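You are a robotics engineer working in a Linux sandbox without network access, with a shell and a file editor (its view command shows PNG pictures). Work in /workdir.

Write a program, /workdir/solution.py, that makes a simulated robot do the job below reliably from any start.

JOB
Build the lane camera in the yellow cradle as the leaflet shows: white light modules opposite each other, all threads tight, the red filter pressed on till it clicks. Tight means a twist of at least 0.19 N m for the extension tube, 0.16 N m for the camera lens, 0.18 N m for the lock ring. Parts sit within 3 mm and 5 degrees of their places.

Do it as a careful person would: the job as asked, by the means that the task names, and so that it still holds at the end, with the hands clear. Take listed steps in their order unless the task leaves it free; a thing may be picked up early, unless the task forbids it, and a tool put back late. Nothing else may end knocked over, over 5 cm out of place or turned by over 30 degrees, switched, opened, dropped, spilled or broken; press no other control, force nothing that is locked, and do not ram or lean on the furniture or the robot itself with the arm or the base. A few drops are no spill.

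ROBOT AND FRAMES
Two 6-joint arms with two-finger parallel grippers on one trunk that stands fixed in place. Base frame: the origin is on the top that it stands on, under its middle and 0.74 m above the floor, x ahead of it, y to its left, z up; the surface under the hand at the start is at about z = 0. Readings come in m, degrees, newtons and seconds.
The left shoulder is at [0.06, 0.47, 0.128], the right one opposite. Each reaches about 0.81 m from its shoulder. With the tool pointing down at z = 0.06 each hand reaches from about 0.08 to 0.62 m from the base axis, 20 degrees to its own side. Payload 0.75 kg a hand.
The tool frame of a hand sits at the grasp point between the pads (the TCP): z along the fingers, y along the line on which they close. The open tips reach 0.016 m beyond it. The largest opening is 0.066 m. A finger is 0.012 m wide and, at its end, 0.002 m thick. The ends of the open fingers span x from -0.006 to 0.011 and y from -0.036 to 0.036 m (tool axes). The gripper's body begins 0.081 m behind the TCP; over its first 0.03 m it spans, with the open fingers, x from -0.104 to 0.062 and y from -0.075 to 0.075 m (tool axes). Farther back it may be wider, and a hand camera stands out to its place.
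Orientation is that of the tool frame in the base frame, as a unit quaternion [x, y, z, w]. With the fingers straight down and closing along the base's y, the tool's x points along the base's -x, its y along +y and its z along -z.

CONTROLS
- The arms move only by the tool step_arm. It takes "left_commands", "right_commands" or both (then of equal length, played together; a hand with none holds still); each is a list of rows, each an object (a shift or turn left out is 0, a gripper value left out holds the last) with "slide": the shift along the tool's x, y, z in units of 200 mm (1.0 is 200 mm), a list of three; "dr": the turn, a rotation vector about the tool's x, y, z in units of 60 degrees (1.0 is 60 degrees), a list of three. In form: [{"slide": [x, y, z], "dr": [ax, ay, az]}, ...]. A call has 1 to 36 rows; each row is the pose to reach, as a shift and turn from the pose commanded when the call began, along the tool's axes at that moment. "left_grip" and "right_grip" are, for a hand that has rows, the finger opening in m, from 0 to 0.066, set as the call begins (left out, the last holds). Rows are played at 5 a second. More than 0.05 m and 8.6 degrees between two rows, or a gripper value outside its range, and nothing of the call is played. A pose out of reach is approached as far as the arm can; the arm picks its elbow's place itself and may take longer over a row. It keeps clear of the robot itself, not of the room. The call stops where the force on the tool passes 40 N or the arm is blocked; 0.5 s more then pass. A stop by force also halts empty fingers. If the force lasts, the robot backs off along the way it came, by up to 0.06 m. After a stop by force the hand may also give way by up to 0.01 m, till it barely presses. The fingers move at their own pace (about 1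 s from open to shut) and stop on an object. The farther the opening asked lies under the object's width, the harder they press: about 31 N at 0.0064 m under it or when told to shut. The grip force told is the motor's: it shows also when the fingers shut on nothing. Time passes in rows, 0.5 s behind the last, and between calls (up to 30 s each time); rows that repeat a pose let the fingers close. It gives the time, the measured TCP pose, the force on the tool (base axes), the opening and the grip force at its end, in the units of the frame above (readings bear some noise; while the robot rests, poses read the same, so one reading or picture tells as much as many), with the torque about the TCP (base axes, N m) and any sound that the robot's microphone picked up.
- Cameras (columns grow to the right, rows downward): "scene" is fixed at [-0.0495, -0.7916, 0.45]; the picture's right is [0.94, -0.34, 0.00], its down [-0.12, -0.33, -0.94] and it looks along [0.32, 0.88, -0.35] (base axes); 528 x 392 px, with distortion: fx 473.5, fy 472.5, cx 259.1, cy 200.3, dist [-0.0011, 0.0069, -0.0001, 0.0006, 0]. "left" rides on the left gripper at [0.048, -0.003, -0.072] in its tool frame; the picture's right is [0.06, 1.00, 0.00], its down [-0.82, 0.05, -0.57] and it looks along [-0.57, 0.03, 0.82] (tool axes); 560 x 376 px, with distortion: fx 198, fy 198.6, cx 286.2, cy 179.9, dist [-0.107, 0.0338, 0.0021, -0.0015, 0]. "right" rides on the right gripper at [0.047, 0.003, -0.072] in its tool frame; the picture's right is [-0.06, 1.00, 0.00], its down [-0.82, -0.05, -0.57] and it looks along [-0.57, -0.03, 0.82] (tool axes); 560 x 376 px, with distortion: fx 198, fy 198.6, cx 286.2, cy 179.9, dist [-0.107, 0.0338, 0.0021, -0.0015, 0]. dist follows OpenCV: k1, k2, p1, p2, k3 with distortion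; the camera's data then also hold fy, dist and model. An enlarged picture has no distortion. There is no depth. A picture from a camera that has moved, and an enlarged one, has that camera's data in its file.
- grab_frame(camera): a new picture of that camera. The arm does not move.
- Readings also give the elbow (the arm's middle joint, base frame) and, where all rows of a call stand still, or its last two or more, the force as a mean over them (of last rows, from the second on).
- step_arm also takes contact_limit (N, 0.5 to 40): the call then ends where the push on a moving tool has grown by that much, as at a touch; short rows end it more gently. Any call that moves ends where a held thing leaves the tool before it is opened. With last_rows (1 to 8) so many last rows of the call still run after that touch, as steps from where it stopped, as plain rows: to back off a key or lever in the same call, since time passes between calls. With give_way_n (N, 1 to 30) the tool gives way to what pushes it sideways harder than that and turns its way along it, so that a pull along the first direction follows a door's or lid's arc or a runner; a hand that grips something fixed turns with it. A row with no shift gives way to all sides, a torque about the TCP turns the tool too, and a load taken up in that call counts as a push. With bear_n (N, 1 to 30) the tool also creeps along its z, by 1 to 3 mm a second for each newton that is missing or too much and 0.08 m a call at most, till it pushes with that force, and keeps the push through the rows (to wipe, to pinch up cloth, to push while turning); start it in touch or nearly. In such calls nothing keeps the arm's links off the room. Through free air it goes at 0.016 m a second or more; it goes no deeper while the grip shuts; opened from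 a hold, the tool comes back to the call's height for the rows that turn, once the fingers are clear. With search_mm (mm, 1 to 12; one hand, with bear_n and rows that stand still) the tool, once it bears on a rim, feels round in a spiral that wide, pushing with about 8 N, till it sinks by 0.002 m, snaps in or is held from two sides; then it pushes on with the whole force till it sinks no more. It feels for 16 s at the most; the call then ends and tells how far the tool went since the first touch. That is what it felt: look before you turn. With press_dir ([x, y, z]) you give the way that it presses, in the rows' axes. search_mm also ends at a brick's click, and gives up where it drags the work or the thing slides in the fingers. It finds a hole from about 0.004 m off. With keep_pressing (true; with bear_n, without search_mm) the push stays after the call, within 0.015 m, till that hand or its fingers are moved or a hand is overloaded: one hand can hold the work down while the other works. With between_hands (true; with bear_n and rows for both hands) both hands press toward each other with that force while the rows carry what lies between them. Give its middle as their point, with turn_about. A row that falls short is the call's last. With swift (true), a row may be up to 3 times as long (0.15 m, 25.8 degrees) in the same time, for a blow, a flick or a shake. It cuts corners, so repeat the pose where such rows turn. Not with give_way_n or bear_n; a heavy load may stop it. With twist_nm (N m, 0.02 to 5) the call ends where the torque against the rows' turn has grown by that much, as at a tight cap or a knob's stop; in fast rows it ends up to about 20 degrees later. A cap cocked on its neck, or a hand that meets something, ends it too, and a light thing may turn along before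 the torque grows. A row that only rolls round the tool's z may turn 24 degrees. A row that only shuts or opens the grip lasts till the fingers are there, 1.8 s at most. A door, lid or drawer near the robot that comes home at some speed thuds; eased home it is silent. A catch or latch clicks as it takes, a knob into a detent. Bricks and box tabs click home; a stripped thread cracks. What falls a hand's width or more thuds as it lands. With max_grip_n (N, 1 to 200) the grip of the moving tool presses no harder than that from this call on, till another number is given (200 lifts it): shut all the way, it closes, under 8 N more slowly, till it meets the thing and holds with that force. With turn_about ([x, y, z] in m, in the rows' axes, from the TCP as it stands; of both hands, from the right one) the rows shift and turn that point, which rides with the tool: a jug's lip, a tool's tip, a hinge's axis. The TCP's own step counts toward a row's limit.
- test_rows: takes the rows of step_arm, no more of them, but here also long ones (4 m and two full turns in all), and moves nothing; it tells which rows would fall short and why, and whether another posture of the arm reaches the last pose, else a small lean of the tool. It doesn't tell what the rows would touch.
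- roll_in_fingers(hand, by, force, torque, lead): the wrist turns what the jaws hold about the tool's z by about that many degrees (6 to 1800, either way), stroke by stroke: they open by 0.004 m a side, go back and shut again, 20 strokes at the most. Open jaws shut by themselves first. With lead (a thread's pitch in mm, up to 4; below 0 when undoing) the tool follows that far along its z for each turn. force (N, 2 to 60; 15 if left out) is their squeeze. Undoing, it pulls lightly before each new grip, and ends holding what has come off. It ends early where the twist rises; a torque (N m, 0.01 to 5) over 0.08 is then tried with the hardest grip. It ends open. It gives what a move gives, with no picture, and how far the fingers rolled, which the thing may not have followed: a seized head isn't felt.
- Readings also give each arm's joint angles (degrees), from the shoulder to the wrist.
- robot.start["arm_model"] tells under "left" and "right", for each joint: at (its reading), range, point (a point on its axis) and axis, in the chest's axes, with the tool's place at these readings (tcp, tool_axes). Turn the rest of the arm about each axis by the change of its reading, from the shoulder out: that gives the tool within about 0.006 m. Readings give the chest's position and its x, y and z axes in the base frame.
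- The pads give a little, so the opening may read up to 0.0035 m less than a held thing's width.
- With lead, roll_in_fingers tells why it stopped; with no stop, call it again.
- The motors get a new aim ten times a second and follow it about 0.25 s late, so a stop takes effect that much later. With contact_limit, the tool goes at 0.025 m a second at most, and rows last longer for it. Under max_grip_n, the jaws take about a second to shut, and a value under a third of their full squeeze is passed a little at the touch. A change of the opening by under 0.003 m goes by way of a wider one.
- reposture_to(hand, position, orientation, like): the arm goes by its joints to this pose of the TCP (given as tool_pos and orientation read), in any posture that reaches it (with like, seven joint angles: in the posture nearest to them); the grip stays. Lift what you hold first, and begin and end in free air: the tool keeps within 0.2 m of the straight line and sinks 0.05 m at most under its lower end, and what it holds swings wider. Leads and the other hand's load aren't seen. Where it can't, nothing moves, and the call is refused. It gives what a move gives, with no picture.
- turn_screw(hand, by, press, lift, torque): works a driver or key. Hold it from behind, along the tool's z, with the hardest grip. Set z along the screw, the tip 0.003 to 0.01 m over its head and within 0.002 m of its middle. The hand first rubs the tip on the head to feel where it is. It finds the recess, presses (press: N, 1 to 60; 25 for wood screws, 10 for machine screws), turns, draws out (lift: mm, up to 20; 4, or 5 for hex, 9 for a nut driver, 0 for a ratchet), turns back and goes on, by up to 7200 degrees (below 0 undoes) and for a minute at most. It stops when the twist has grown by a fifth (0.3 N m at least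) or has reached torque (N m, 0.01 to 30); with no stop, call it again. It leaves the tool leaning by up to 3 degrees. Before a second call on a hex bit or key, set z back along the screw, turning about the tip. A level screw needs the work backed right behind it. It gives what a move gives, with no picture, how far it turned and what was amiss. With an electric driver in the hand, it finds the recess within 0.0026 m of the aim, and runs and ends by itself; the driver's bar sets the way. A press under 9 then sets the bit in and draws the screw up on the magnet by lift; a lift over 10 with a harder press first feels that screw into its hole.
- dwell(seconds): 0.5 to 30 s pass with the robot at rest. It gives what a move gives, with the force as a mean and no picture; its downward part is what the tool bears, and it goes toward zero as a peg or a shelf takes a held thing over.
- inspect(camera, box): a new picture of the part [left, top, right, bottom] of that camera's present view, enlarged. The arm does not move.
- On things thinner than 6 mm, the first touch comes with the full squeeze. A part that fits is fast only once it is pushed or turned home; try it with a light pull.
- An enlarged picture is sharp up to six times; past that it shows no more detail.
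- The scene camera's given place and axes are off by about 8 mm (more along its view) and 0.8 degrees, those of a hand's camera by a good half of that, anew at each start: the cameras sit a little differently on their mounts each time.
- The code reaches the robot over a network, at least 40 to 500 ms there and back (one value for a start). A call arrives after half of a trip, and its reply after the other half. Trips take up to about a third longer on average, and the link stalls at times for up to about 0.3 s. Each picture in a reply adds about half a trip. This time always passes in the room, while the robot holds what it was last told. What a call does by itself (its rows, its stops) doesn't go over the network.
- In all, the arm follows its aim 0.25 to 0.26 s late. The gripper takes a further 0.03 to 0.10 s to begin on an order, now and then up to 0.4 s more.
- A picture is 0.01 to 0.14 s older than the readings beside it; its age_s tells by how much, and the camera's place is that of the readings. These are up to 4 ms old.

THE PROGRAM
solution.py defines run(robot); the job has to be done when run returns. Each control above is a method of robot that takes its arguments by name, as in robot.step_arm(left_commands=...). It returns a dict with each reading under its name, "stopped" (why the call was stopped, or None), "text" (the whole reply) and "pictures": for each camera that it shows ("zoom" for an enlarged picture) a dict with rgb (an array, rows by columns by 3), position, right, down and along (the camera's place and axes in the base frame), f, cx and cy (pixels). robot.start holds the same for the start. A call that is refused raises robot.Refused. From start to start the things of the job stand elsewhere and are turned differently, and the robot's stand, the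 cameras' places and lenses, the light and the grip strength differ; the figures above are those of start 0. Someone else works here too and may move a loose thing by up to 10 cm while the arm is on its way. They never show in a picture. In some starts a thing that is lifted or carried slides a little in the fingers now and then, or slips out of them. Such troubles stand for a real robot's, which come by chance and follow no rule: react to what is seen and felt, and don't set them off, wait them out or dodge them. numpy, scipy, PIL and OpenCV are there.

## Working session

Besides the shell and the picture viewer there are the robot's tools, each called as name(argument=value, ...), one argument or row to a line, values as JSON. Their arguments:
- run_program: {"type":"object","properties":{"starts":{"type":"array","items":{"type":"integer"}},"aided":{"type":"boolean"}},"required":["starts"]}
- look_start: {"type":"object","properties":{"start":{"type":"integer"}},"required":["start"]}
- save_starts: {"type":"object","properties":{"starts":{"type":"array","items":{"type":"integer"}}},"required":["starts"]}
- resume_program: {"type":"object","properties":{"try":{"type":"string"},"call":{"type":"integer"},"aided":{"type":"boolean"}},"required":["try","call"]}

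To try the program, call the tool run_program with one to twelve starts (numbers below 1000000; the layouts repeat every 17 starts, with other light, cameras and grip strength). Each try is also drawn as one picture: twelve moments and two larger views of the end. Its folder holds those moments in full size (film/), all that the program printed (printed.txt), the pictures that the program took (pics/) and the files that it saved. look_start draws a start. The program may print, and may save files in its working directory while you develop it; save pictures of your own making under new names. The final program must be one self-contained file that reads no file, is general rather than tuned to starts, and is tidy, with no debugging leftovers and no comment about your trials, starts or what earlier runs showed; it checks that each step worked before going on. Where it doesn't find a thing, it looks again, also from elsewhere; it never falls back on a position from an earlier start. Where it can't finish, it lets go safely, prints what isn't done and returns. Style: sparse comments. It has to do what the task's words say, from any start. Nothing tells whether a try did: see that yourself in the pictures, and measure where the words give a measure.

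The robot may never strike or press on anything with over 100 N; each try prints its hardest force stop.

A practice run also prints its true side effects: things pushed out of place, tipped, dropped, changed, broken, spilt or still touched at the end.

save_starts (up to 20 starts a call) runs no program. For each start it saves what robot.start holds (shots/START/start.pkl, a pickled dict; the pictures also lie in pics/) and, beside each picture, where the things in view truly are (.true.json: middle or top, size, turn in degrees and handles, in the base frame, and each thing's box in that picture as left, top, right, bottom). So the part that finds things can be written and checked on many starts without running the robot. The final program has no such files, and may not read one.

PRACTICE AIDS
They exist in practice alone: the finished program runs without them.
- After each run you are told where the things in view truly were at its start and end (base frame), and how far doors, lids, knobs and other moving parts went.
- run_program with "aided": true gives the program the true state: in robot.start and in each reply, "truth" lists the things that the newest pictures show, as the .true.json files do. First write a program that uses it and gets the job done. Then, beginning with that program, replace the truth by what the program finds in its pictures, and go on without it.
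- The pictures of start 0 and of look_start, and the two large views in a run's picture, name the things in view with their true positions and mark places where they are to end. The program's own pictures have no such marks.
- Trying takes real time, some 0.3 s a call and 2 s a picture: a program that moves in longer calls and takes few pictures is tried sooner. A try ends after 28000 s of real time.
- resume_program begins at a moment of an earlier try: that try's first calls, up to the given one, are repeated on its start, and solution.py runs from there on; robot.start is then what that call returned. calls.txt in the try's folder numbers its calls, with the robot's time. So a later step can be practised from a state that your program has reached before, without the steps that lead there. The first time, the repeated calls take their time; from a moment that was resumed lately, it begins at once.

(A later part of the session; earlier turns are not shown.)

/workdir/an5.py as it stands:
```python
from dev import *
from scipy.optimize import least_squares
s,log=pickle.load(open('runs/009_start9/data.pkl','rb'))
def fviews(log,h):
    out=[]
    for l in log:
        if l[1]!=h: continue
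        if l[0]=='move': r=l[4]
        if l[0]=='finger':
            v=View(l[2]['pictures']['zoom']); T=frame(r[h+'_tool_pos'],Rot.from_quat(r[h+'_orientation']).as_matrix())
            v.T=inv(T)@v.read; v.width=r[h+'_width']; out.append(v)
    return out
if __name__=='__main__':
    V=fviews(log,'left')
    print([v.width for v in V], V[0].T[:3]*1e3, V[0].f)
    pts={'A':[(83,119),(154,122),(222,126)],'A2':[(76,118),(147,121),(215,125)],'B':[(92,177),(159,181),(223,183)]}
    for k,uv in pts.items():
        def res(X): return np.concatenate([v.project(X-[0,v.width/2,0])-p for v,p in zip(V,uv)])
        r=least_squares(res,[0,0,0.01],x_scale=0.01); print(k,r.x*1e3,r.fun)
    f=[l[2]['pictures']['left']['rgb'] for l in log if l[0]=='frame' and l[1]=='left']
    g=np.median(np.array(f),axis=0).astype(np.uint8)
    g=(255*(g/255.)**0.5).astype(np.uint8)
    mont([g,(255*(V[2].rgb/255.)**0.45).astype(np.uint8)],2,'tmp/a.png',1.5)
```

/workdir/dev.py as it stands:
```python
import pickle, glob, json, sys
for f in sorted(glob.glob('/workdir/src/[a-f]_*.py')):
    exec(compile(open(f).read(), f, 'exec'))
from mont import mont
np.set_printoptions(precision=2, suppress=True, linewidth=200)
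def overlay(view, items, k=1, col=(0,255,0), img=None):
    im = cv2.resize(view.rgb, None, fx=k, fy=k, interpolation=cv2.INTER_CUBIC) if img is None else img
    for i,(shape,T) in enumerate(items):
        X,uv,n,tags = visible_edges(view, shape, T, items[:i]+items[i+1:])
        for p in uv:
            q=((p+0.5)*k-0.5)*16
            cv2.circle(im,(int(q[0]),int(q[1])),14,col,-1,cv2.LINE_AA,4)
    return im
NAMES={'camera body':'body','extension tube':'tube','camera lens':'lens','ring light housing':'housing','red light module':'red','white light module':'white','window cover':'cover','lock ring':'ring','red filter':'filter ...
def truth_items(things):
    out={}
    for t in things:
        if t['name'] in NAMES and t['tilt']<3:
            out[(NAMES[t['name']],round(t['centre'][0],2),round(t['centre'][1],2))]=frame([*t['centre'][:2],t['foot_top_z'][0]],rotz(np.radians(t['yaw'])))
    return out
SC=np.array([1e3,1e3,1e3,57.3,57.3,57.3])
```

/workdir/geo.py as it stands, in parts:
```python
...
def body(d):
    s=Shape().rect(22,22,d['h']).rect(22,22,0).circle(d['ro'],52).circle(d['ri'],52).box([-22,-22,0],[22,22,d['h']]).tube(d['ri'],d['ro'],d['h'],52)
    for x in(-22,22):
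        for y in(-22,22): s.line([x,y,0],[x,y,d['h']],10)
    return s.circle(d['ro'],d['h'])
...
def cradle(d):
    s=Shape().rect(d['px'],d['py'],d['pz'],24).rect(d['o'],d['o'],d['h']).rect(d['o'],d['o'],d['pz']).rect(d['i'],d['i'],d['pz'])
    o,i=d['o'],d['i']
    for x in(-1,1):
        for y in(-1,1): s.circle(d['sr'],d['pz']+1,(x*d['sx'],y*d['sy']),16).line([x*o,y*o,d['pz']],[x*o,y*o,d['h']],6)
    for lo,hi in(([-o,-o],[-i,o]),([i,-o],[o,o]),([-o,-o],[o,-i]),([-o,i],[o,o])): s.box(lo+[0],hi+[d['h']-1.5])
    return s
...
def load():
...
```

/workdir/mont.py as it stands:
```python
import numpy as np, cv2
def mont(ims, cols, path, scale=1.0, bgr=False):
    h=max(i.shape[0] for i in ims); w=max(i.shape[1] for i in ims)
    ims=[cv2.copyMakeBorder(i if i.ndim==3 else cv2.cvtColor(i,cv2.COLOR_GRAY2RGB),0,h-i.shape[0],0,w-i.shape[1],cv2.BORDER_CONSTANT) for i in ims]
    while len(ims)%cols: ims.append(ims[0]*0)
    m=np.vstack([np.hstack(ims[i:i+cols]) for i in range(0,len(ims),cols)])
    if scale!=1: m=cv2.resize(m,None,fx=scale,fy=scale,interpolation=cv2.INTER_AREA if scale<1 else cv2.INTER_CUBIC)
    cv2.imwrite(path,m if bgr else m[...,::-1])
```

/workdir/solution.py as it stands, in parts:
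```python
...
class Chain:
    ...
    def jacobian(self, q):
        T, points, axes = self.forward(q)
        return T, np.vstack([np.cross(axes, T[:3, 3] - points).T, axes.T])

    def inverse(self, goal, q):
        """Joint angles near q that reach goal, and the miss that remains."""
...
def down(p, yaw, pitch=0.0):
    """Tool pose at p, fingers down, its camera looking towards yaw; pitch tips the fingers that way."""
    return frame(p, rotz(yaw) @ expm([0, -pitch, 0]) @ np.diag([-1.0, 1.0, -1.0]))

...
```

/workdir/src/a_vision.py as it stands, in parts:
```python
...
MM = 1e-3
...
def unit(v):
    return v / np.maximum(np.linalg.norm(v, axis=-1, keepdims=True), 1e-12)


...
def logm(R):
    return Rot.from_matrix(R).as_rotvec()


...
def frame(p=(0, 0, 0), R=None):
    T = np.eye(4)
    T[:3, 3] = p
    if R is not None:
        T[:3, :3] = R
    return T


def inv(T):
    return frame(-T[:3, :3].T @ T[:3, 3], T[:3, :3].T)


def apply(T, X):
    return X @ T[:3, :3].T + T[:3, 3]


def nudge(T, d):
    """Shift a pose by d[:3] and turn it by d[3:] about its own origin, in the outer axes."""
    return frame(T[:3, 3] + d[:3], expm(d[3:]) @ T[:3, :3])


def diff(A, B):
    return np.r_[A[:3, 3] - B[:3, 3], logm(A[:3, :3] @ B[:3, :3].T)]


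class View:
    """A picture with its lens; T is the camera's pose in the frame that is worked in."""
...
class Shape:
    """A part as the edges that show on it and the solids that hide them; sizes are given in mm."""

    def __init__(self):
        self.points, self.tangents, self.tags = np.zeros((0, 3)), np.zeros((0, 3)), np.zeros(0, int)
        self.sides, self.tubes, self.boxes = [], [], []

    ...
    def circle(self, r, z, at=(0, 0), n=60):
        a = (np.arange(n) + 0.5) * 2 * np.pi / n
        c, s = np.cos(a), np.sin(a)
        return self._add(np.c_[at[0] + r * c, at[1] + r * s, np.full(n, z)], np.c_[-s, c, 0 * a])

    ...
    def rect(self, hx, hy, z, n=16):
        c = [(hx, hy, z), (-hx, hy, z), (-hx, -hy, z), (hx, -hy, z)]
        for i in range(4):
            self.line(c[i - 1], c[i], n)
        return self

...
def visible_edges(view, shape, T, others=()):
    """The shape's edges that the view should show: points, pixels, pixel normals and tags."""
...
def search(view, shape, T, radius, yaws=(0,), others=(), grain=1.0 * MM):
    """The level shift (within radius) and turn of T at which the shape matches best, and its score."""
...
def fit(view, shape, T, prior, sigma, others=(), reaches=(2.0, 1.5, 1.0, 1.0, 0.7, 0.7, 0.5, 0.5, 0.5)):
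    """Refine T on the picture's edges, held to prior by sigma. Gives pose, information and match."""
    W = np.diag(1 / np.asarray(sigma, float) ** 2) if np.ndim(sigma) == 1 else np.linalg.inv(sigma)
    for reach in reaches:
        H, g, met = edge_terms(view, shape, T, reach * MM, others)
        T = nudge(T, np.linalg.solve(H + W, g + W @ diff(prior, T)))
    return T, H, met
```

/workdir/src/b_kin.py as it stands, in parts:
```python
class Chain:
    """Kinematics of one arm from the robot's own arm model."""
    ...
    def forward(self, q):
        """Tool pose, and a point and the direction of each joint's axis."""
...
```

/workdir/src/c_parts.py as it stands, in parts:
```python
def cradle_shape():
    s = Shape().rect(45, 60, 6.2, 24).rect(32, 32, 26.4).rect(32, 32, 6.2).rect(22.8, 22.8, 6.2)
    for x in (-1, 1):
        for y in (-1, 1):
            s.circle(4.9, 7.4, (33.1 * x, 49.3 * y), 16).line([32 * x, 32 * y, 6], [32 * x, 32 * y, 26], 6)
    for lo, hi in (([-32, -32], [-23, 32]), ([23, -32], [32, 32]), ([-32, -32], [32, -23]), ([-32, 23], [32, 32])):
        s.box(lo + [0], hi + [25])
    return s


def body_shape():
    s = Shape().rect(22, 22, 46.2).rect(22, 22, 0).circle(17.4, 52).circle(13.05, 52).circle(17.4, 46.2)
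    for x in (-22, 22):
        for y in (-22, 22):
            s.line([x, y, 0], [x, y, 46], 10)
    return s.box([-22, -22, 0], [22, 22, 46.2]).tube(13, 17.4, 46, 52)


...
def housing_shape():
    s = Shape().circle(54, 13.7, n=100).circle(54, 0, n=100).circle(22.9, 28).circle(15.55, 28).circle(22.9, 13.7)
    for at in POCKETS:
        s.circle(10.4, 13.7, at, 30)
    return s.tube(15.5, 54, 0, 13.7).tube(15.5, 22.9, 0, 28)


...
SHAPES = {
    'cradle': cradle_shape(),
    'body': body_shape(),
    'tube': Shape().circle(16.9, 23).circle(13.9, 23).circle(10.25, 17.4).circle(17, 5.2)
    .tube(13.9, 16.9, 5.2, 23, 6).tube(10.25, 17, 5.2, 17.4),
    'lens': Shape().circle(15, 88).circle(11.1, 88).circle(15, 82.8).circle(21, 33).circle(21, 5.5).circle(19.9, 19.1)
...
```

```bash
cd /workdir && cat an2.py an3.py an6.py; ls runs/009_start9 runs/009_start9/film start0/pics; cat shots/0/pics/*right.true.json | head -80
```

```text
from dev import *
def campose(v, items, Tinit, coarse=True):
    v.T=Tinit.copy()
    if coarse:
        pairs=[]
        for k,T in items:
            if k not in('housing','cradle','cover','body','filter','ring','red','white'): continue
            sh=SHAPES[k]; c=apply(T,sh.points.mean(0))
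            if not v.sees(v.project(c)[None],15)[0] or np.linalg.norm(c-v.T[:3,3])>0.45: continue
            T1,sc=search(v,sh,T,0.03,np.radians([-3,0,3]) if k in('housing','cradle','body') else [0])
            if sc>0.4: pairs.append((c,v.project(apply(T1,sh.points.mean(0)))))
        if len(pairs)<3: return None
        X=np.array([p[0] for p in pairs]); uv=np.array([p[1] for p in pairs])
        from scipy.optimize import least_squares
        def res(d):
            v.T=nudge(Tinit,d); return np.r_[((v.project(X)-uv)/1.5).ravel(),d/np.array([.008]*3+[.04]*3)]
        v.T=nudge(Tinit,least_squares(res,np.zeros(6),loss='cauchy',x_scale=0.01).x)
    return v.T
def adj(r):
    A=np.eye(6); A[:3,3:]=-np.array([[0,-r[2],r[1]],[r[2],0,-r[0]],[-r[1],r[0],0]]); return A
def bundle(views, items, reaches=(4,3,2,1.5,1,1,.7,.7)):
    T0=[T.copy() for k,T in items]
    for reach in reaches:
        nv,ni=len(views),len(items); N=6*nv+3*ni; H=np.zeros((N,N)); g=np.zeros(N); mets=[]
        for i,v in enumerate(views):
            m=[]
            for j,(k,T) in enumerate(items):
                if np.linalg.norm(T[:3,3]-v.T[:3,3])>0.5: continue
                h,b,met=edge_terms(v,SHAPES[k],T,reach*MM,[(SHAPES[k2],T2) for k2,T2 in items if T2 is not T and np.linalg.norm(T2[:3,3]-T[:3,3])<0.12])
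                if met<0.25 and reach<2.5: continue
                m.append(met)
                J=np.zeros((6,N)); J[:,6*i:6*i+6]=-adj(T[:3,3]-v.T[:3,3]); J[[0,1,5],6*nv+3*j+np.arange(3)]=1
                H+=J.T@h@J; g+=J.T@b
            H[6*i:6*i+6,6*i:6*i+6]+=np.diag(1/np.array([.01]*3+[.05]*3)**2); mets.append((len(m),np.mean(m) if m else 0))
        for j,(k,T) in enumerate(items):
            w=1/np.array([.01,.01,.05] if k=='cradle' else [.0003,.0003,.01])**2; sl=6*nv+3*j+np.arange(3)
            H[sl,sl]+=w; g[sl]+=w*diff(T0[j],T)[[0,1,5]]
        x=np.linalg.solve(H,g)
        for i,v in enumerate(views): v.T=nudge(v.T,x[6*i:6*i+6])
        for j in range(ni):
            d=x[6*nv+3*j:6*nv+3*j+3]; items[j]=(items[j][0],nudge(items[j][1],np.r_[d[:2],0,0,0,d[2]]))
    C=np.linalg.inv(H)
    for i,v in enumerate(views): v.H=H[6*i:6*i+6,6*i:6*i+6]; v.met=mets[i]
    return items
if __name__=='__main__':
  for run in sys.argv[1:]:
    s,log=pickle.load(open(f'runs/{run}/data.pkl','rb'))
    things={}
    for l in log:
        if l[0]!='move': things.update(truth_items(l[2]['truth']))
    hold=[t for t in s['truth'] if t['name']=='module holder'][0]['centre']
    items=[(k[0],T) for k,T in things.items()]+[('cradle',frame([hold[0],hold[1]+0.29,0]))]
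    views=[]
    for h in('left','right'):
        fr=[l[2]['pictures'][h]['rgb'] for l in log if l[0]=='frame' and l[1]==h]
        dark=np.percentile(np.array(fr).max(3),85,axis=0)<95
        clear=cv2.dilate(dark.astype(np.uint8),np.ones((7,7)))==0
        last=np.zeros(6)
        for l in log:
            if l[1]!=h: continue
            if l[0]=='move':
                mv=l
                for dd in np.diff(np.array([l[2]]+l[3]),axis=0): last=np.where(np.abs(dd)>np.radians(0.15),np.sign(dd),last)
            elif l[0] in('frame','lash'):
                v=View(l[2]['pictures'][h]); v.clear=clear; v.side=h; v.tag=l[0]; v.last=last.copy(); v.qc=mv[3][-1]; v.r=mv[4]
                if campose(v,items,v.read) is not None: views.append(v)
    items=bundle(views,items)
    print(run,len(views),'cradle',items[-1][1][:3,3]*1e3,np.degrees(logm(items[-1][1][:3,:3])))
    pickle.dump((s,items,[dict(T=v.T,read=v.read,H=v.H,met=v.met,side=v.side,tag=v.tag,last=v.last,qc=v.qc,r=v.r) for v in views]),open(f'tmp/cam_{run}.pkl','wb'))
    if run.endswith('t9'):
        for v in views:
            if v.side=='left': print(v.tag,diff(v.T,v.read)*SC,np.sqrt(np.diag(np.linalg.inv(v.H)))*SC,v.met[0],round(v.met[1],2))
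from dev import *
from scipy.optimize import least_squares
U=Chain.USED
def skew(r): return np.array([[0,-r[2],r[1]],[r[2],0,-r[0]],[-r[1],r[0],0]])
def basis(ch,q,Tc):
    T,P,A=ch.forward(q); c=Tc[:3,3]; B={}
    Jc=np.vstack([np.cross(A,c-P).T,A.T])
    B['off']=Jc*np.radians(1)
    M=np.zeros((6,6)); M[:3,:3]=T[:3,:3]*1e-3; M[3:,3:]=T[:3,:3]*np.radians(1); B['mount']=M
    # gravity torque from point masses
    ms=[(1,(P[1]+P[2])/2,0.8),(2,(P[2]+P[3])/2,0.35),(3,(P[3]+P[4])/2,0.4),(4,(P[4]+P[5])/2,0.15),(5,apply(T,np.array([-0.005,0,-0.105])),0.6)]
    tau=np.array([sum(np.cross(x-P[j],[0,0,-9.81*m])@A[j] for k,x,m in ms if k>=j) for j in range(6)])
    B['grav']=(Jc*tau*np.radians(1))[:,1:5]
    b=np.zeros((6,6)); b[:3,:3]=np.eye(3)*1e-3; b[3:,3:]=np.eye(3)*np.radians(1); b[:3,3:]=-skew(c-P[0])*np.radians(1); B['base']=b
    B['gain']=Jc*(q-np.radians([40,0,90,0,85,0]))*0.01
    B['sin']=np.c_[Jc*np.sin(q),Jc*np.cos(q)]*np.radians(1)
    B['len']=np.array([np.r_[unit(P[2]-P[1]),0,0,0],np.r_[unit(P[4]-P[2]),0,0,0],np.r_[unit(P[5]-P[4]),0,0,0]]).T*1e-3
    B['sign']=(Jc*np.tanh(tau/0.05)*np.radians(1))[:,3:5]
    return B,tau
SD=dict(off=2,mount=np.array([4,4,4,.5,.5,.5]),grav=1,base=np.array([3,3,3,.5,.5,.5]),gain=2,sin=1,len=3,sign=1)
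if __name__=='__main__':
  for terms in (['off','mount'],['off','mount','grav'],['off','mount','grav','base'],['off','mount','grav','gain'],['off','mount','grav','sign'],['off','mount','grav','len']):
    print(terms)
    for run in ('009_start9','009_start12','009_start13','009_start30'):
        s,items,V=pickle.load(open(f'tmp/cam_{run}.pkl','rb'))
        for h in('left','right'):
            ch=Chain(s,h); X=[];Y=[];L=[]; nl=0
            for v in V:
                if v['side']!=h or v['met'][0]<5 or v['met'][1]<0.5: continue
                nl+=v['tag']=='lash'
                if v['tag']=='lash' and nl>2: continue
                q=np.radians(v['r'][h+'_joint angles'])[U]; B,tau=basis(ch,q,v['T'])
                X.append(np.hstack([B[t] for t in terms])); Y.append(diff(v['T'],v['read']))
                L.append(np.linalg.cholesky(np.linalg.inv(np.linalg.inv(v['H'])*4+np.diag([.0002]*3+[.0005]*3)**2)).T)
            X,Y,L=map(np.array,(X,Y,L)); sd=np.concatenate([SD[t]*np.ones(B[t].shape[1]) for t in terms])
            f=lambda x: np.r_[np.einsum('nij,nj->ni',L,Y-X@x).ravel(),x/sd]
            x=least_squares(f,np.zeros(len(sd)),loss='soft_l1',f_scale=2).x
            r=(Y-X@x)*SC
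            print('  ',run[9:],h[0],len(Y),np.median(np.abs(r),axis=0)*1.48, x if terms[-1] in('grav','gain','sign') else '')
from an5 import *
import io,contextlib
with contextlib.redirect_stdout(io.StringIO()):
    import an4
def mounts(terms):
    out={}
    for name,B,Y,L in an4.D:
        X=np.array([np.hstack([b[t] for t in terms]) for b in B]); sd=np.concatenate([an4.SD[t]*np.ones(B[0][t].shape[1]) for t in terms])
        A=(L@X).reshape(-1,len(sd)); y=np.einsum('nij,nj->ni',L,Y).ravel(); w=np.ones(len(y))
        for _ in range(15):
            x=np.linalg.solve(A.T@(A*w[:,None])+np.diag(1/sd**2),A.T@(w*y)); w=1/(1+((y-A@x)/2.5)**2)
        out[name]=x[6:12]; print(name,x)
    return out
M=mounts(['off','mount','l0'])
def finger(d,w):
    s=Shape()
    for sg in(-1,1):
        f=lambda x,y,z:[x,sg*(w*500+y),z]
        s.line(f(d['ax'],d['ay'],d['az']),f(d['bx'],d['by'],d['bz']),10)
        s.line(f(d['bx'],d['by'],d['bz']),f(d['cx'],d['cy'],-15),24)
        s.line(f(d['ax'],d['ay']+d['t'],d['az']),f(d['dx'],d['dy'],-5),24)
    return s
d=dict(ax=11.4,ay=0,az=12.3,bx=1.9,by=0,bz=11.7,cx=-8,cy=0,dx=14,dy=8,t=1.05)
V=fviews(log,'left')
for v in V: v.T=nudge(v.T,M['9l']/SC)
def tri(uvs,z):
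    def res(p):
        o=[]
        for v,uv in zip(V,uvs):
            a=v.project(np.array(P0)*1e-3-[0,v.width/2,0]); b=v.project(np.array([p[0],-p[1],z])*1e-3-[0,v.width/2,0]); t=unit(b-a); o.append((uv[0]-a[0])*t[1]-(uv[1]-a[1])*t[0])
        return o
    r=least_squares(res,[0,3.]); print(r.x,r.fun); return r.x
P0=[1.9,0,11.7]; d['cx'],d['cy']=tri([(18,372),(102,372),(183,372)],-15)
P0=[11.4,-1.05,12.3]; d['dx'],d['dy']=tri([(0,140),(0,162),(0,205)],-5)
cams={}
for run in ('009_start9','009_start12','009_start13','009_start30'):
    s,log=pickle.load(open(f'runs/{run}/data.pkl','rb'))
    for h in('left','right'):
        n=run[9:]+h[0]
        if n not in M: continue
        V=fviews(log,h)[:4]; best=None
        for v in V: v.nom=v.T.copy()
        for dz in range(-12,13,2):
            m=M[n]/SC+np.r_[-0.57*dz*1e-3,0,0.82*dz*1e-3,0,0,0]; v=V[2]; v.T=nudge(v.nom,m)
            v.T=np.diag([-1,1,-1,1.])@v.T
            T,sc=search(v,finger(d,v.width),np.diag([-1,1,-1,1.]),0.012,grain=0.4e-3)
            if best is None or sc>best[0]: best=(sc,m-np.r_[T[:3,3]*[-1,1,-1],0,0,0])
        cams[n]=[V,best[1]]; print(n,best[0],best[1]*SC)
keys=list(d); K=len(keys)
for reach in (2,2,1.5,1.5,1,1,1,.7,.7,.5,.5,.4,.4,.4,.4):
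    N=K+6*len(cams); H=np.zeros((N,N)); g=np.zeros(N); mets=[]
    for j,(n,(V,m)) in enumerate(cams.items()):
        sl=slice(K+6*j,K+6*j+6); e=[]
        for v in V:
            v.T=nudge(v.nom,m); sh=finger(d,v.width); X=sh.points; uv=v.project(X); ok=v.sees(uv)
            nn=unit(v.project(X+sh.tangents*1e-4)-uv)[:,::-1]*[1,-1]
            Jd=np.stack([((v.project(finger({**d,k:d[k]+.01},v.width).points)-uv)*nn).sum(1)/.01 for k in keys],1)[ok]
            X,uv,nn=X[ok],uv[ok],nn[ok]; span=max(2,reach*7); off,w=find_edges(v,uv,nn,span); e.append(np.median(np.abs(off)))
            w=w/(1+(off/(.4*span))**2)**2/.5**2*.2
            J=np.zeros((len(X),N)); J[:,:K]=Jd; J[:,sl]=-edge_rows(v,X,uv,nn,v.T[:3,3])
            H+=J.T@(J*w[:,None]); g+=J.T@(w*off)
        W=1/(np.array([1,1,2,.3,.3,.5])/SC)**2; H[sl,sl]+=np.diag(W); g[sl]+=W*(M[n]/SC-m); mets.append(np.mean(e))
    H[:K,:K]+=np.eye(K)*.1
    x=np.linalg.solve(H,g)
    for i,k in enumerate(keys): d[k]+=x[i]
    for j,c in enumerate(cams.values()): c[1]=c[1]+x[K+6*j:K+6*j+6]
sd=np.sqrt(np.diag(np.linalg.inv(H)))
print({k:f'{d[k]:.2f}~{s:.2f}' for k,s in zip(keys,sd)},np.array(mets))
for n,(V,m) in cams.items(): print(n,m*SC,m*SC-M[n])
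runs/009_start9:
calls.txt
data.pkl
film
film.png
pics
printed.txt
solution.py

runs/009_start9/film:
00_0s.png
01_18s.png
02_36s.png
03_55s.png
04_74s.png
05_93s.png
06_105s.png
07_125s.png
08_150s.png
09_177s.png
10_211s.png
11_244s.png

start0/pics:
000_left.json
000_left.png
000_right.json
000_right.png
000_scene.json
000_scene.png
{"time_s": 0.0, "things": [{"name": "camera body", "centre": [0.483, 0.348, 0.026], "size": [0.044, 0.044, 0.052], "yaw": 133.0, "tilt": 0, "foot_top_z": [0.0, 0.052], "box": [509, 156, 587, 194]}, {"name": "ring light housing", "centre": [0.165, 0.059, 0.014], "size": [0.108, 0.108, 0.028], "yaw": 48.0, "tilt": 0, "foot_top_z": [0.0, 0.028]}, {"name": "white light module", "centre": [0.241, -0.155, 0.011], "size": [0.02, 0.02, 0.022], "yaw": 133.0, "tilt": 0, "foot_top_z": [0.0, 0.023], "box": [189, -6, 214, 21]}, {"name": "red light module", "centre": [0.349, -0.285, 0.015], "size": [0.02, 0.02, 0.022], "yaw": 12.0, "tilt": 0, "foot_top_z": [0.004, 0.027], "box": [123, 103, 145, 120]}, {"name": "red light module", "centre": [0.495, -0.248, 0.011], "size": [0.02, 0.02, 0.022], "yaw": -52.0, "tilt": 0, "foot_top_z": [0.0, 0.023]}, {"name": "white light module", "centre": [0.427, -0.252, 0.011], "size": [0.02, 0.02, 0.022], "yaw": 177.0, "tilt": 0, "foot_top_z": [0.0, 0.023], "box": [165, 149, 182, 165]}, {"name": "red light module", "centre": [0.466, -0.293, 0.011], "size": [0.02, 0.02, 0.022], "yaw": -37.0, "tilt": 0, "foot_top_z": [0.0, 0.023]}, {"name": "window cover", "centre": [0.364, -0.118, 0.008], "size": [0.108, 0.108, 0.015], "yaw": -109.0, "tilt": 0, "foot_top_z": [0.0, 0.015], "box": [211, 69, 287, 147]}, {"name": "extension tube", "centre": [0.276, 0.398, 0.012], "size": [0.034, 0.034, 0.023], "yaw": -90.0, "tilt": 0, "foot_top_z":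 [0.0, 0.023]}, {"name": "camera lens", "centre": [0.414, 0.133, 0.044], "size": [0.042, 0.042, 0.088], "yaw": 90.0, "tilt": 0, "foot_top_z": [0.0, 0.088], "box": [404, 125, 468, 174]}, {"name": "lock ring", "centre": [0.139, 0.306, 0.007], "size": [0.044, 0.044, 0.013], "yaw": -162.0, "tilt": 0, "foot_top_z": [0.0, 0.013]}, {"name": "red filter", "centre": [0.368, 0.388, 0.009], "size": [0.032, 0.032, 0.017], "yaw": -73.0, "tilt": 0, "foot_top_z": [0.0, 0.017]}, {"name": "leaflet", "centre": [0.584, 0.04, 0.133], "size": [0.42, 0.193, 0.265], "yaw": -91.0, "tilt": 0, "foot_top_z": [0.0, 0.265], "box": [199, 182, 541, 391]}, {"name": "module holder", "centre": [0.3, -0.26, 0.005], "size": [0.088, 0.14, 0.009], "yaw": -90.0, "tilt": 0, "foot_top_z": [0.0, 0.009], "box": [78, 0, 190, 127]}, {"name": "optics holder", "centre": [0.32, 0.28, 0.005], "size": [0.064, 0.216, 0.01], "yaw": -90.0, "tilt": 0, "foot_top_z": [0.0, 0.01], "box": [485, -47, 626, 146]}, {"name": "brass datum pin", "centre": [0.354, -0.436, 0.041], "size": [0.036, 0.036, 0.07], "yaw": -90.0, "tilt": 0, "foot_top_z": [0.006, 0.076], "box": [-22, 107, 58, 139]}]}
```

View /workdir/start0/pics/000_scene.png

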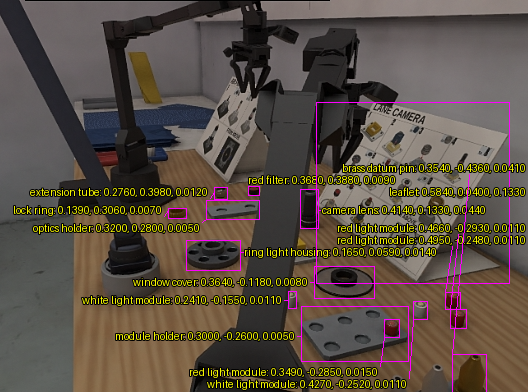

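View /workdir/start0/pics/000_left.png

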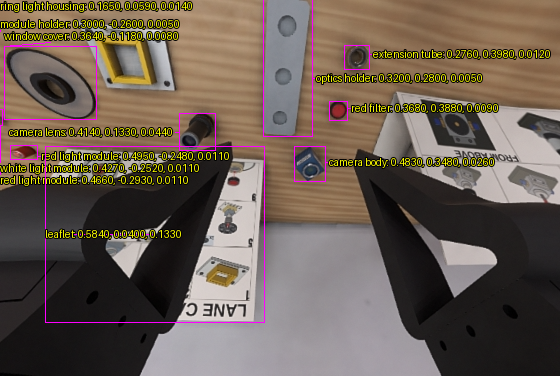

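```bash
cd /workdir && python3 -c "
from dev import *
s=pickle.load(open('shots/0/start.pkl','rb'))
print(s.keys())
c=Chain(s,'left'); print(np.degrees(c.range)); print(np.degrees(c.at)); T,P,A=c.forward(c.at); np.set_printoptions(precision=3); print(P,A,T)
for h in('left','right'):
    c=Chain(s,h); v=View(s['pictures'][h]); print(inv(c.tool)@v.read)
print(s['pictures']['left'].keys())
names={}
for f in sorted(glob.glob('runs/00[567]_start*/data.pkl')):
    st,log=pickle.load(open(f,'rb'))
    for l in [(0,0,st)]+log:
        for t in l[2].get('truth',[]):
            if t['name'] not in NAMES: names.setdefault(t['name'],{})[f]=t
for n,d in names.items():
    a=np.array([t['centre']+t['size']+[t['yaw']] for t in d.values()]); print(n,len(d),a.min(0),a.max(0))
"; tail -5 runs/009_start9/printed.txt; head -12 runs/009_start9/calls.txt | cut -c1-250
```

```text
dict_keys(['stopped', 'text', 'clock', 'left_tool_pos', 'left_orientation', 'left_wrist_force', 'left_torque', 'left_width', 'left_gripper_force', 'left_joint angles', 'left_elbow', 'right_tool_pos', 'right_orientation', 'right_wrist_force', 'right_torque', 'right_width', 'right_gripper_force', 'right_joint angles', 'right_elbow', 'chest position', 'chest axes', 'pictures', 'arm_model'])
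[[-175.  175.]
 [-104.   70.]
 [   2.  178.]
 [-175.  175.]
 [-105.  126.]
 [-175.  175.]]
[ 37.43  -4.84  80.88  -0.01 104.71  37.34]
[[0.06  0.47  0.08 ]
 [0.06  0.47  0.128]
 [0.087 0.449 0.432]
 [0.241 0.331 0.48 ]
 [0.318 0.272 0.504]
 [0.317 0.273 0.4  ]] [[ 0.     0.    -1.   ]
 [ 0.608  0.794  0.   ]
 [ 0.608  0.794  0.   ]
 [-0.771  0.59  -0.241]
 [ 0.608  0.794  0.   ]
 [ 0.01  -0.008  1.   ]] [[-1.     0.001 -0.009  0.316]
 [ 0.001  1.     0.008  0.274]
 [ 0.009  0.008 -1.     0.305]
 [ 0.     0.     0.     1.   ]]
[[ 0.059 -0.817 -0.573  0.048]
 [ 0.998  0.049  0.034 -0.003]
 [ 0.    -0.574  0.819 -0.072]
 [ 0.     0.     0.     1.   ]]
[[-0.06  -0.817 -0.573  0.047]
 [ 0.998 -0.049 -0.035  0.003]
 [ 0.    -0.574  0.819 -0.071]
 [ 0.     0.     0.     1.   ]]
dict_keys(['position', 'right', 'down', 'along', 'f', 'cx', 'cy', 'fy', 'dist', 'model', 'age_s', 'rgb'])
leaflet 17 [  0.521  -0.5     0.133   0.42    0.193   0.265 -96.   ] [  0.6     0.158   0.133   0.42    0.193   0.265 -87.   ]
module holder 17 [  0.25   -0.31    0.005   0.088   0.14    0.009 -90.   ] [  0.3    -0.01    0.005   0.088   0.14    0.009 -90.   ]
optics holder 16 [  0.234   0.229   0.005   0.064   0.216   0.01  -90.   ] [  0.334   0.33    0.005   0.064   0.216   0.01  -58.   ]
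brass datum pin 17 [  0.304  -0.486   0.041   0.036   0.036   0.07  -90.   ] [  0.354  -0.186   0.041   0.036   0.036   0.07  -90.   ]
steel nest pin 17 [  0.196  -0.486   0.041   0.036   0.036   0.07  -90.   ] [  0.3    -0.24    0.041   0.036   0.036   0.07  -90.   ]
pin holder 1 [  0.25   -0.44    0.009   0.164   0.164   0.018 -90.   ] [  0.25   -0.44    0.009   0.164   0.164   0.018 -90.   ]
filter bowl 4 [  0.04    0.655   0.107   0.054   0.054   0.094 -90.   ] [  0.09    0.655   0.107   0.054   0.054   0.094 -90.   ]
nest base 1 [  0.31   -0.5     0.024   0.224   0.126   0.047 -90.   ] [  0.31   -0.5     0.024   0.224   0.126   0.047 -90.   ]
1 2.2 s step_arm
2 5.6 s step_arm
3 6.8 s step_arm
4 6.9 s inspect
5 8.5 s step_arm
6 8.5 s inspect
7 10.1 s step_arm
8 10.2 s inspect
9 11.6 s step_arm
10 11.7 s inspect
11 13.1 s step_arm
12 13.1 s inspect
```

```bash
cd /workdir && python3 -c "
from dev import *
s,log=pickle.load(open('runs/009_start9/data.pkl','rb'))
ims=[l[2]['pictures']['zoom']['rgb'] for l in log if l[0]=='finger' and l[1]=='left']
fr=[l[2]['pictures']['left']['rgb'] for l in log if l[0]=='frame' and l[1]=='left']
mont([ims[0],ims[2],ims[4],fr[0]],2,'tmp/m.png')
print([l for l in log if l[0]=='move'][3][4]['text'])
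"
```

```text
clock: 8.5
left_tool_pos: [0.2799, 0.4189, 0.2489]
left_orientation: [-0.002, 1.0, -0.004, -0.001]
left_wrist_force: [0.6, -1.1, 0.3]
left_mean force: [1.77, -0.54, 1.54]
left_torque: [0.02, 0.07, -0.01]
left_width: 0.045
left_gripper_force: 0.0
left_joint angles: [12.7, -25.0, 0.0, 110.5, 0.4, 94.6, 12.9]
left_elbow: [-0.0103, 0.488, 0.4261]
right_tool_pos: [0.2802, -0.4217, 0.249]
right_orientation: [0.001, 1.0, 0.006, 0.002]
right_wrist_force: [2.2, 0.0, 0.8]
right_mean force: [1.76, 0.65, 0.65]
right_torque: [0.01, -0.08, -0.01]
right_width: 0.066
right_gripper_force: 0.0
right_joint angles: [11.8, -25.4, 0.0, 110.8, 0.7, 94.4, 11.9]
right_elbow: [-0.0128, -0.4859, 0.4228]
left joints allow a turn about the tool's z of: [180.0, -160.0]
chest position: [0.0001, 0.0001, 0.128]
chest axes: [[1.0, 0.0, 0.0], [0.0, 1.0, 0.0], [0.0, 0.0, 1.0]]
```

View /workdir/tmp/m.png

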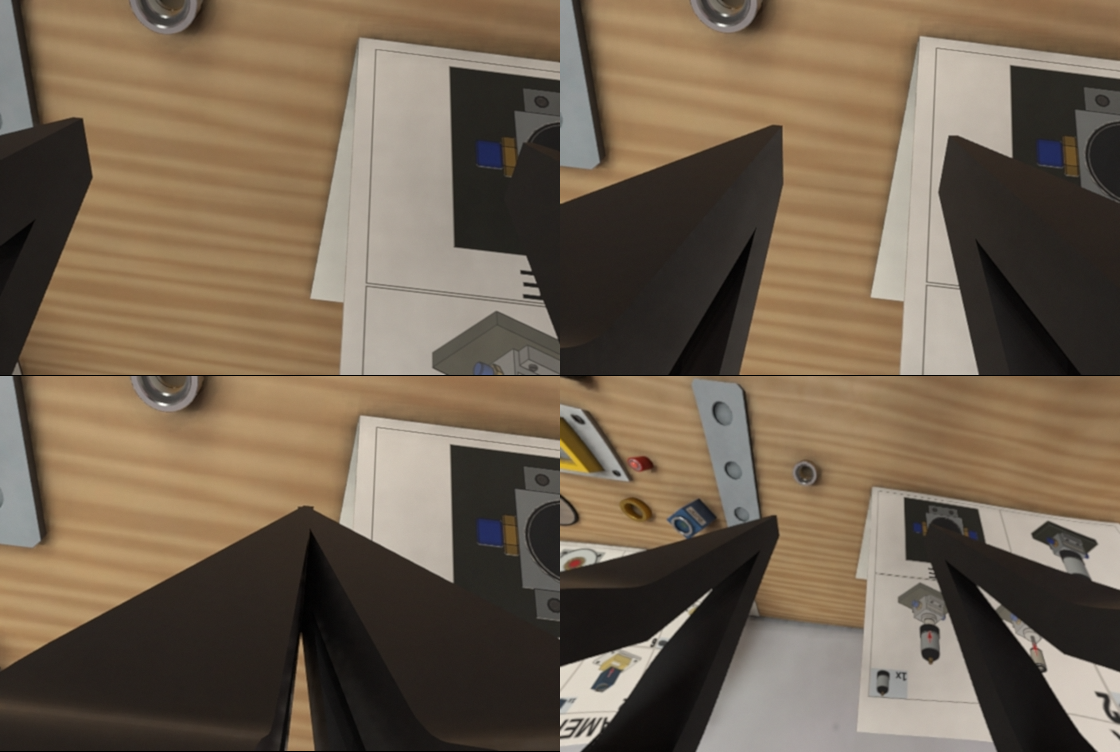

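```bash
cd /workdir && cat > src/d_world.py <<'EOF'


def lever(r):
    """Carries a shift and turn over to a point that lies r away on the same body."""
    A = np.eye(6)
    A[:3, 3:] = np.cross(r, np.eye(3))
    return A


def both(R):
    return np.kron(np.eye(2), R)


def spread(mm, degrees):
    """Six standard deviations from those of the shift and of the turn."""
    return np.r_[np.broadcast_to(mm, 3) * MM, np.radians(np.broadcast_to(degrees, 3))]


class Item:
    """A part or the cradle. While a hand holds it, its pose is kept in that tool's frame."""

    def __init__(self, kind, span):
        self.kind, self.shape, self.span = kind, SHAPES.get(kind), span
        self.local, self.holder, self.fitted = np.eye(4), None, False

    @property
    def T(self):
        return self.local if self.holder is None else self.holder.pose() @ self.local

    @property
    def p(self):
        return self.T[:3, 3]


class World:
    """One Kalman filter over the errors of both arms and the poses of all parts."""
    MODEL_ERROR = np.diag(spread((0.12, 0.12, 0.25), 0.25) ** 2)

    def __init__(self):
        self.P = np.zeros((0, 0))
        self.arms, self.items = [], []

    def allot(self, sigma):
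        n = len(self.P)
        self.P = np.pad(self.P, (0, len(sigma)))
        self.P[n:, n:] = np.diag(np.square(sigma))
        return slice(n, len(self.P))

    def add(self, kind, T, sigma):
        item = Item(kind, self.allot(sigma))
        item.local = T
        self.items.append(item)
        return item

    def assign(self, item, T, sigma, rows=None, holder=None):
        """Give the item a new pose, whose error is rows times the state's error plus sigma."""
        rows = np.zeros((6, len(self.P))) if rows is None else rows
        cross = rows @ self.P
        own = cross @ rows.T + np.diag(np.square(sigma))
        self.P[item.span], self.P[:, item.span] = cross, cross.T
        self.P[item.span, item.span] = own
        item.local, item.holder = T, holder

    def loosen(self, item, sigma):
        self.P[item.span, item.span] += np.diag(np.square(sigma))

    def rows(self, item):
        """How the item's pose in the base frame depends on the state."""
        A = np.zeros((6, len(self.P)))
        if item.holder is None:
            A[:, item.span] = np.eye(6)
            return A
        tool = item.holder.pose()
        A[:, item.span] = both(tool[:3, :3])
        return A + lever(item.p - tool[:3, 3]) @ item.holder.rows()

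    def correct(self, A, S, H, change):
        """Take in a fit that moved the quantity A x (covariance S) by change, with information H."""
        gain = self.P @ A.T
        dx = gain @ np.linalg.solve(S, change)
        self.P -= gain @ np.linalg.solve(np.eye(len(S)) + H @ S, H) @ gain.T
        self.P = (self.P + self.P.T) / 2
        for arm in self.arms:
            arm.errors += dx[arm.span]
        for item in self.items:
            item.local = nudge(item.local, dx[item.span])

    def measure(self, arm, view, shape, T, rows, others=(), need=0.5):
        """Find a shape expected at T in the arm's picture and learn from it. Gives the match."""
        view.T = arm.camera()
        A = rows - lever(T[:3, 3] - view.T[:3, 3]) @ arm.camera_rows()
        S = A @ self.P @ A.T + self.MODEL_ERROR
        found, H, met = locate(view, shape, T, S, others)
        if met >= need:
            self.correct(A, S, H, diff(found, T))
            view.T = arm.camera()
        return met

    def see(self, arm, view, item, need=0.5):
        others = [(o.shape, o.T) for o in self.items if o is not item and np.linalg.norm(o.p - item.p) < 0.16]
        return self.measure(arm, view, item.shape, item.T, self.rows(item), others, need)
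EOF
cat > src/e_arm.py <<'EOF'


class Arm:
    """One arm, steered by where its tool is believed to be rather than by where it reads."""
    FRICTION = np.radians([0.08, 0.45, 0.33, 0.15, 0.17, 0.15])
    WANDER = spread(0.9, 0.2)
    # Joint offsets, the stand, the camera's mount, and what the rest does not explain nearby.
    PRIOR = np.r_[np.radians([1.2, 1.2, 1.2, 2.2, 1.5, 1.5]), spread(3, 0.6), spread((4, 4, 5), 0.5), WANDER]

    def __init__(self, robot, side, world):
        self.robot, self.side, self.world = robot, side, world
        self.chain = Chain(robot.start, side)
        self.shoulder = self.chain.point[1]
        self.nominal_mount = inv(self.chain.tool) @ View(robot.start['pictures'][side]).read
        self.errors, self.span = np.zeros(24), world.allot(self.PRIOR)
        self.q, self.pictured, self.lean = self.chain.at, self.chain.at, np.zeros(6)
        self.held = None
        self.note(robot.start)
        world.arms.append(self)

    def stand(self):
        return nudge(frame(self.shoulder), self.errors[6:12]) @ frame(-self.shoulder)

    def pose(self, q=None):
        T = self.chain.forward((self.q if q is None else q) + self.errors[:6])[0]
        return nudge(self.stand() @ T, self.errors[18:])

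    def mount(self):
        return nudge(self.nominal_mount, self.errors[12:18])

    def camera(self):
        return self.pose() @ self.mount()

    def rows(self):
        T, J = self.chain.jacobian(self.q + self.errors[:6])
        A = np.zeros((6, len(self.world.P)))
        A[:, self.span] = np.c_[J, lever(T[:3, 3] - self.shoulder), np.zeros((6, 6)), np.eye(6)]
        return A

    def camera_rows(self):
        R = self.pose()[:3, :3]
        A = lever(R @ self.mount()[:3, 3]) @ self.rows()
        A[:, self.span.start + 12:self.span.start + 18] = both(R)
        return A

    def solve(self, T, q=None):
        """Joint readings at which the tool truly stands at T, and the miss that remains."""
        goal = inv(self.stand()) @ nudge(T, -self.errors[18:])
        q, miss = self.chain.inverse(goal, (self.q if q is None else q) + self.errors[:6])
        return q - self.errors[:6], miss

    def note(self, reply):
        read = frame(reply[self.side + '_tool_pos'], Rot.from_quat(reply[self.side + '_orientation']).as_matrix())
        self.q = self.chain.inverse(read, np.radians(reply[self.side + '_joint angles'])[Chain.USED])[0]
        self.width = reply[self.side + '_width']
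        self.reply = reply
        return reply

    def picture(self, box=None):
        if box is None:
            view = View(self.robot.grab_frame(camera=self.side)['pictures'][self.side])
        else:
            view = View(self.robot.inspect(camera=self.side, box=[int(b) for b in box])['pictures']['zoom'])
        self.q = self.chain.inverse(view.read @ inv(self.nominal_mount), self.q)[0]
        keep = np.exp(-np.linalg.norm((self.q - self.pictured) * [1, 1, 1, 0.6, 0.6, 0.4]))
        near, P = slice(self.span.start + 18, self.span.stop), self.world.P
        P[near] *= keep
        P[:, near] *= keep
        P[near, near] += (1 - keep ** 2) * np.diag(self.WANDER ** 2)
        self.errors[18:] *= keep
        self.pictured = self.q
        view.T = self.camera()
        return view

    def play(self, path, grip=None, **options):
        """Pass through the joint positions in path, leading each joint by its friction."""
        back = inv(self.chain.forward(self.q + self.lean * self.FRICTION)[0])
        rows, lean, before, last = [], self.lean, self.q, self.q
        for q in path:
            lean = np.clip(lean + (q - last) / np.radians(0.05), -1, 1)
            d = back @ self.chain.forward(q + lean * self.FRICTION)[0]
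            rows.append({'slide': (d[:3, 3] / 0.2).tolist(), 'dr': (logm(d[:3, :3]) / np.radians(60)).tolist()})
            last = q
        if grip is not None:
            options[self.side + '_grip'] = float(grip)
        reply = self.note(self.robot.step_arm(**{self.side + '_commands': rows}, **options))
        moved = np.abs(self.q - before) > np.radians(0.3)
        self.lean = np.where(moved | (reply['stopped'] is not None), lean,
                             np.clip(lean + (last - self.q) / self.FRICTION, -1, 1))
        return reply

    def line(self, goal, step=0.02):
        """Joint positions along the straight way to goal."""
        here = self.pose()
        d = diff(goal, here)
        n = int(max(np.linalg.norm(d[:3]) / step, np.linalg.norm(d[3:]) / np.radians(7))) + 1
        path = [self.q]
        for k in range(1, n + 1):
            path.append(self.solve(nudge(here, d * k / n), path[-1])[0])
        return path[1:]

    def settle(self, goal, within=0.5 * MM, tries=4):
        for _ in range(tries):
            e = diff(goal, self.pose())
            if np.linalg.norm(e[:3]) < within and np.linalg.norm(e[3:]) < 12 * within:
                return True
            self.play(self.line(goal))
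        return False
EOF
cat >> src/a_vision.py <<'EOF'


def locate(view, shape, T, S, others=()):
    """Fit a shape whose expected pose T has covariance S, searching first if that is wide."""
    X = visible_edges(view, shape, T, others)[0]
    if len(X) < 20:
        return T, np.zeros((6, 6)), 0.0
    middle = apply(T, shape.points.mean(0))
    G = np.c_[np.eye(3), np.cross(middle - T[:3, 3], np.eye(3))]
    ray = unit(middle - view.T[:3, 3])
    C = G @ S @ G.T
    across = np.eye(3) - np.outer(ray, ray)
    wide = np.sqrt(np.linalg.eigvalsh(across @ C @ across)[-1])
    start = T
    if wide > 0.8 * MM:
        size = np.linalg.norm(X - middle, axis=1).max()
        zoom = np.sqrt(ray @ C @ ray) / np.linalg.norm(middle - view.T[:3, 3])
        n, m = min(int(2.5 * zoom * size / MM), 4), min(int(2.5 * np.sqrt(S[5, 5]) * size / (1.5 * MM)), 12)
        yaws = np.arange(-m, m + 1) * 1.5 * MM / size if shape.angular else [0]
        tried = [search(view, shape, nudge(T, np.r_[(middle - view.T[:3, 3]) * k * MM / size, 0, 0, 0]),
                        3.5 * wide + MM, yaws, others) for k in range(-n, n + 1)]
        start = max(tried, key=lambda t: t[1])[0]
    return fit(view, shape, start, T, S, others)
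EOF
python3 - <<'EOF'
import re
s=open('/workdir/src/a_vision.py').read()
s=s.replace('''    def __init__(self):
        self.points''','''    def __init__(self, angular=False):
        self.angular = angular
        self.points''')
open('/workdir/src/a_vision.py','w').write(s)
s=open('/workdir/src/c_parts.py').read()
s=s.replace("Shape().rect(45","Shape(True).rect(45").replace("Shape().rect(22","Shape(True).rect(22").replace("Shape().circle(54, 13.7","Shape(True).circle(54, 13.7")
open('/workdir/src/c_parts.py','w').write(s)
EOF
cat > exp_grip.py <<'EOF'

import pickle
def go(a,T,step=0.035):
    p=a.line(T,step)
    for i in range(0,len(p),36): a.play(p[i:i+36])
def run(robot):
    w=World(); L,R=Arm(robot,'left',w),Arm(robot,'right',w); log=[]
    rng=np.random.default_rng(1)
    def shot(tag):
        for box in (None,[130,0,430,150]):
            r=robot.grab_frame(camera='right') if box is None else robot.inspect(camera='right',box=box)
            log.append((tag,r,L.pose(),R.camera(),L.width))
    go(R,down([0.28,-0.35,0.3],0))
    go(L,down([0.28,0.25,0.2],0))
    go(R,down([0.28,-0.3,0.3],0.8,0.7))
    T=down([0.28,-0.08,0.33],np.pi/2,np.radians(62))
    go(R,T); R.settle(T,2e-3); print(diff(T,R.pose()), R.reply['text'])
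    for yaw in (0,-np.pi/2):
        T=down([0.28,0.25,0.2],yaw); go(L,T); L.settle(T)
        for wd in (0.066,0.02):
            L.play([L.q]*4,grip=wd); shot('g')
    go(R,down([0.28,-0.3,0.3],0.8,0.7))
    SC=np.array([1e3,1e3,1e3,57.3,57.3,57.3]); np.set_printoptions(precision=2,suppress=True,linewidth=200)
    for k in range(10):
        p=np.array([rng.uniform(0.2,0.33),rng.uniform(0.0,0.2),rng.uniform(0.15,0.2)])
        T=down(p,rng.uniform(-1.5,0.5)); go(L,T); 
        for i in range(4):
            print(k,i,diff(L.pose(),T)*SC,L.lean); L.play([L.solve(T)[0]])
        print(k,4,diff(L.pose(),T)*SC)
        T2=nudge(T,np.r_[0,0,-0.004,0,0,0]); L.play(L.line(T2,0.002)); print('  d4',diff(L.pose(),T2)*SC)
        T2=nudge(T,np.r_[0,0,-0.02,0,0,0]); L.play(L.line(T2,0.005)); print('  d20',diff(L.pose(),T2)*SC)
    pickle.dump((robot.start,log),open('data.pkl','wb'))
EOF
cat src/[a-e]_*.py exp_grip.py > solution.py; python3 -c "
import solution as s, numpy as np
print(s.lever(np.array([1,0,0.]))@[0,0,0,0,0,1], np.cross([0,0,1],[1,0,0]))"
```

```text
[0. 1. 0. 0. 0. 1.] [0 1 0]
```

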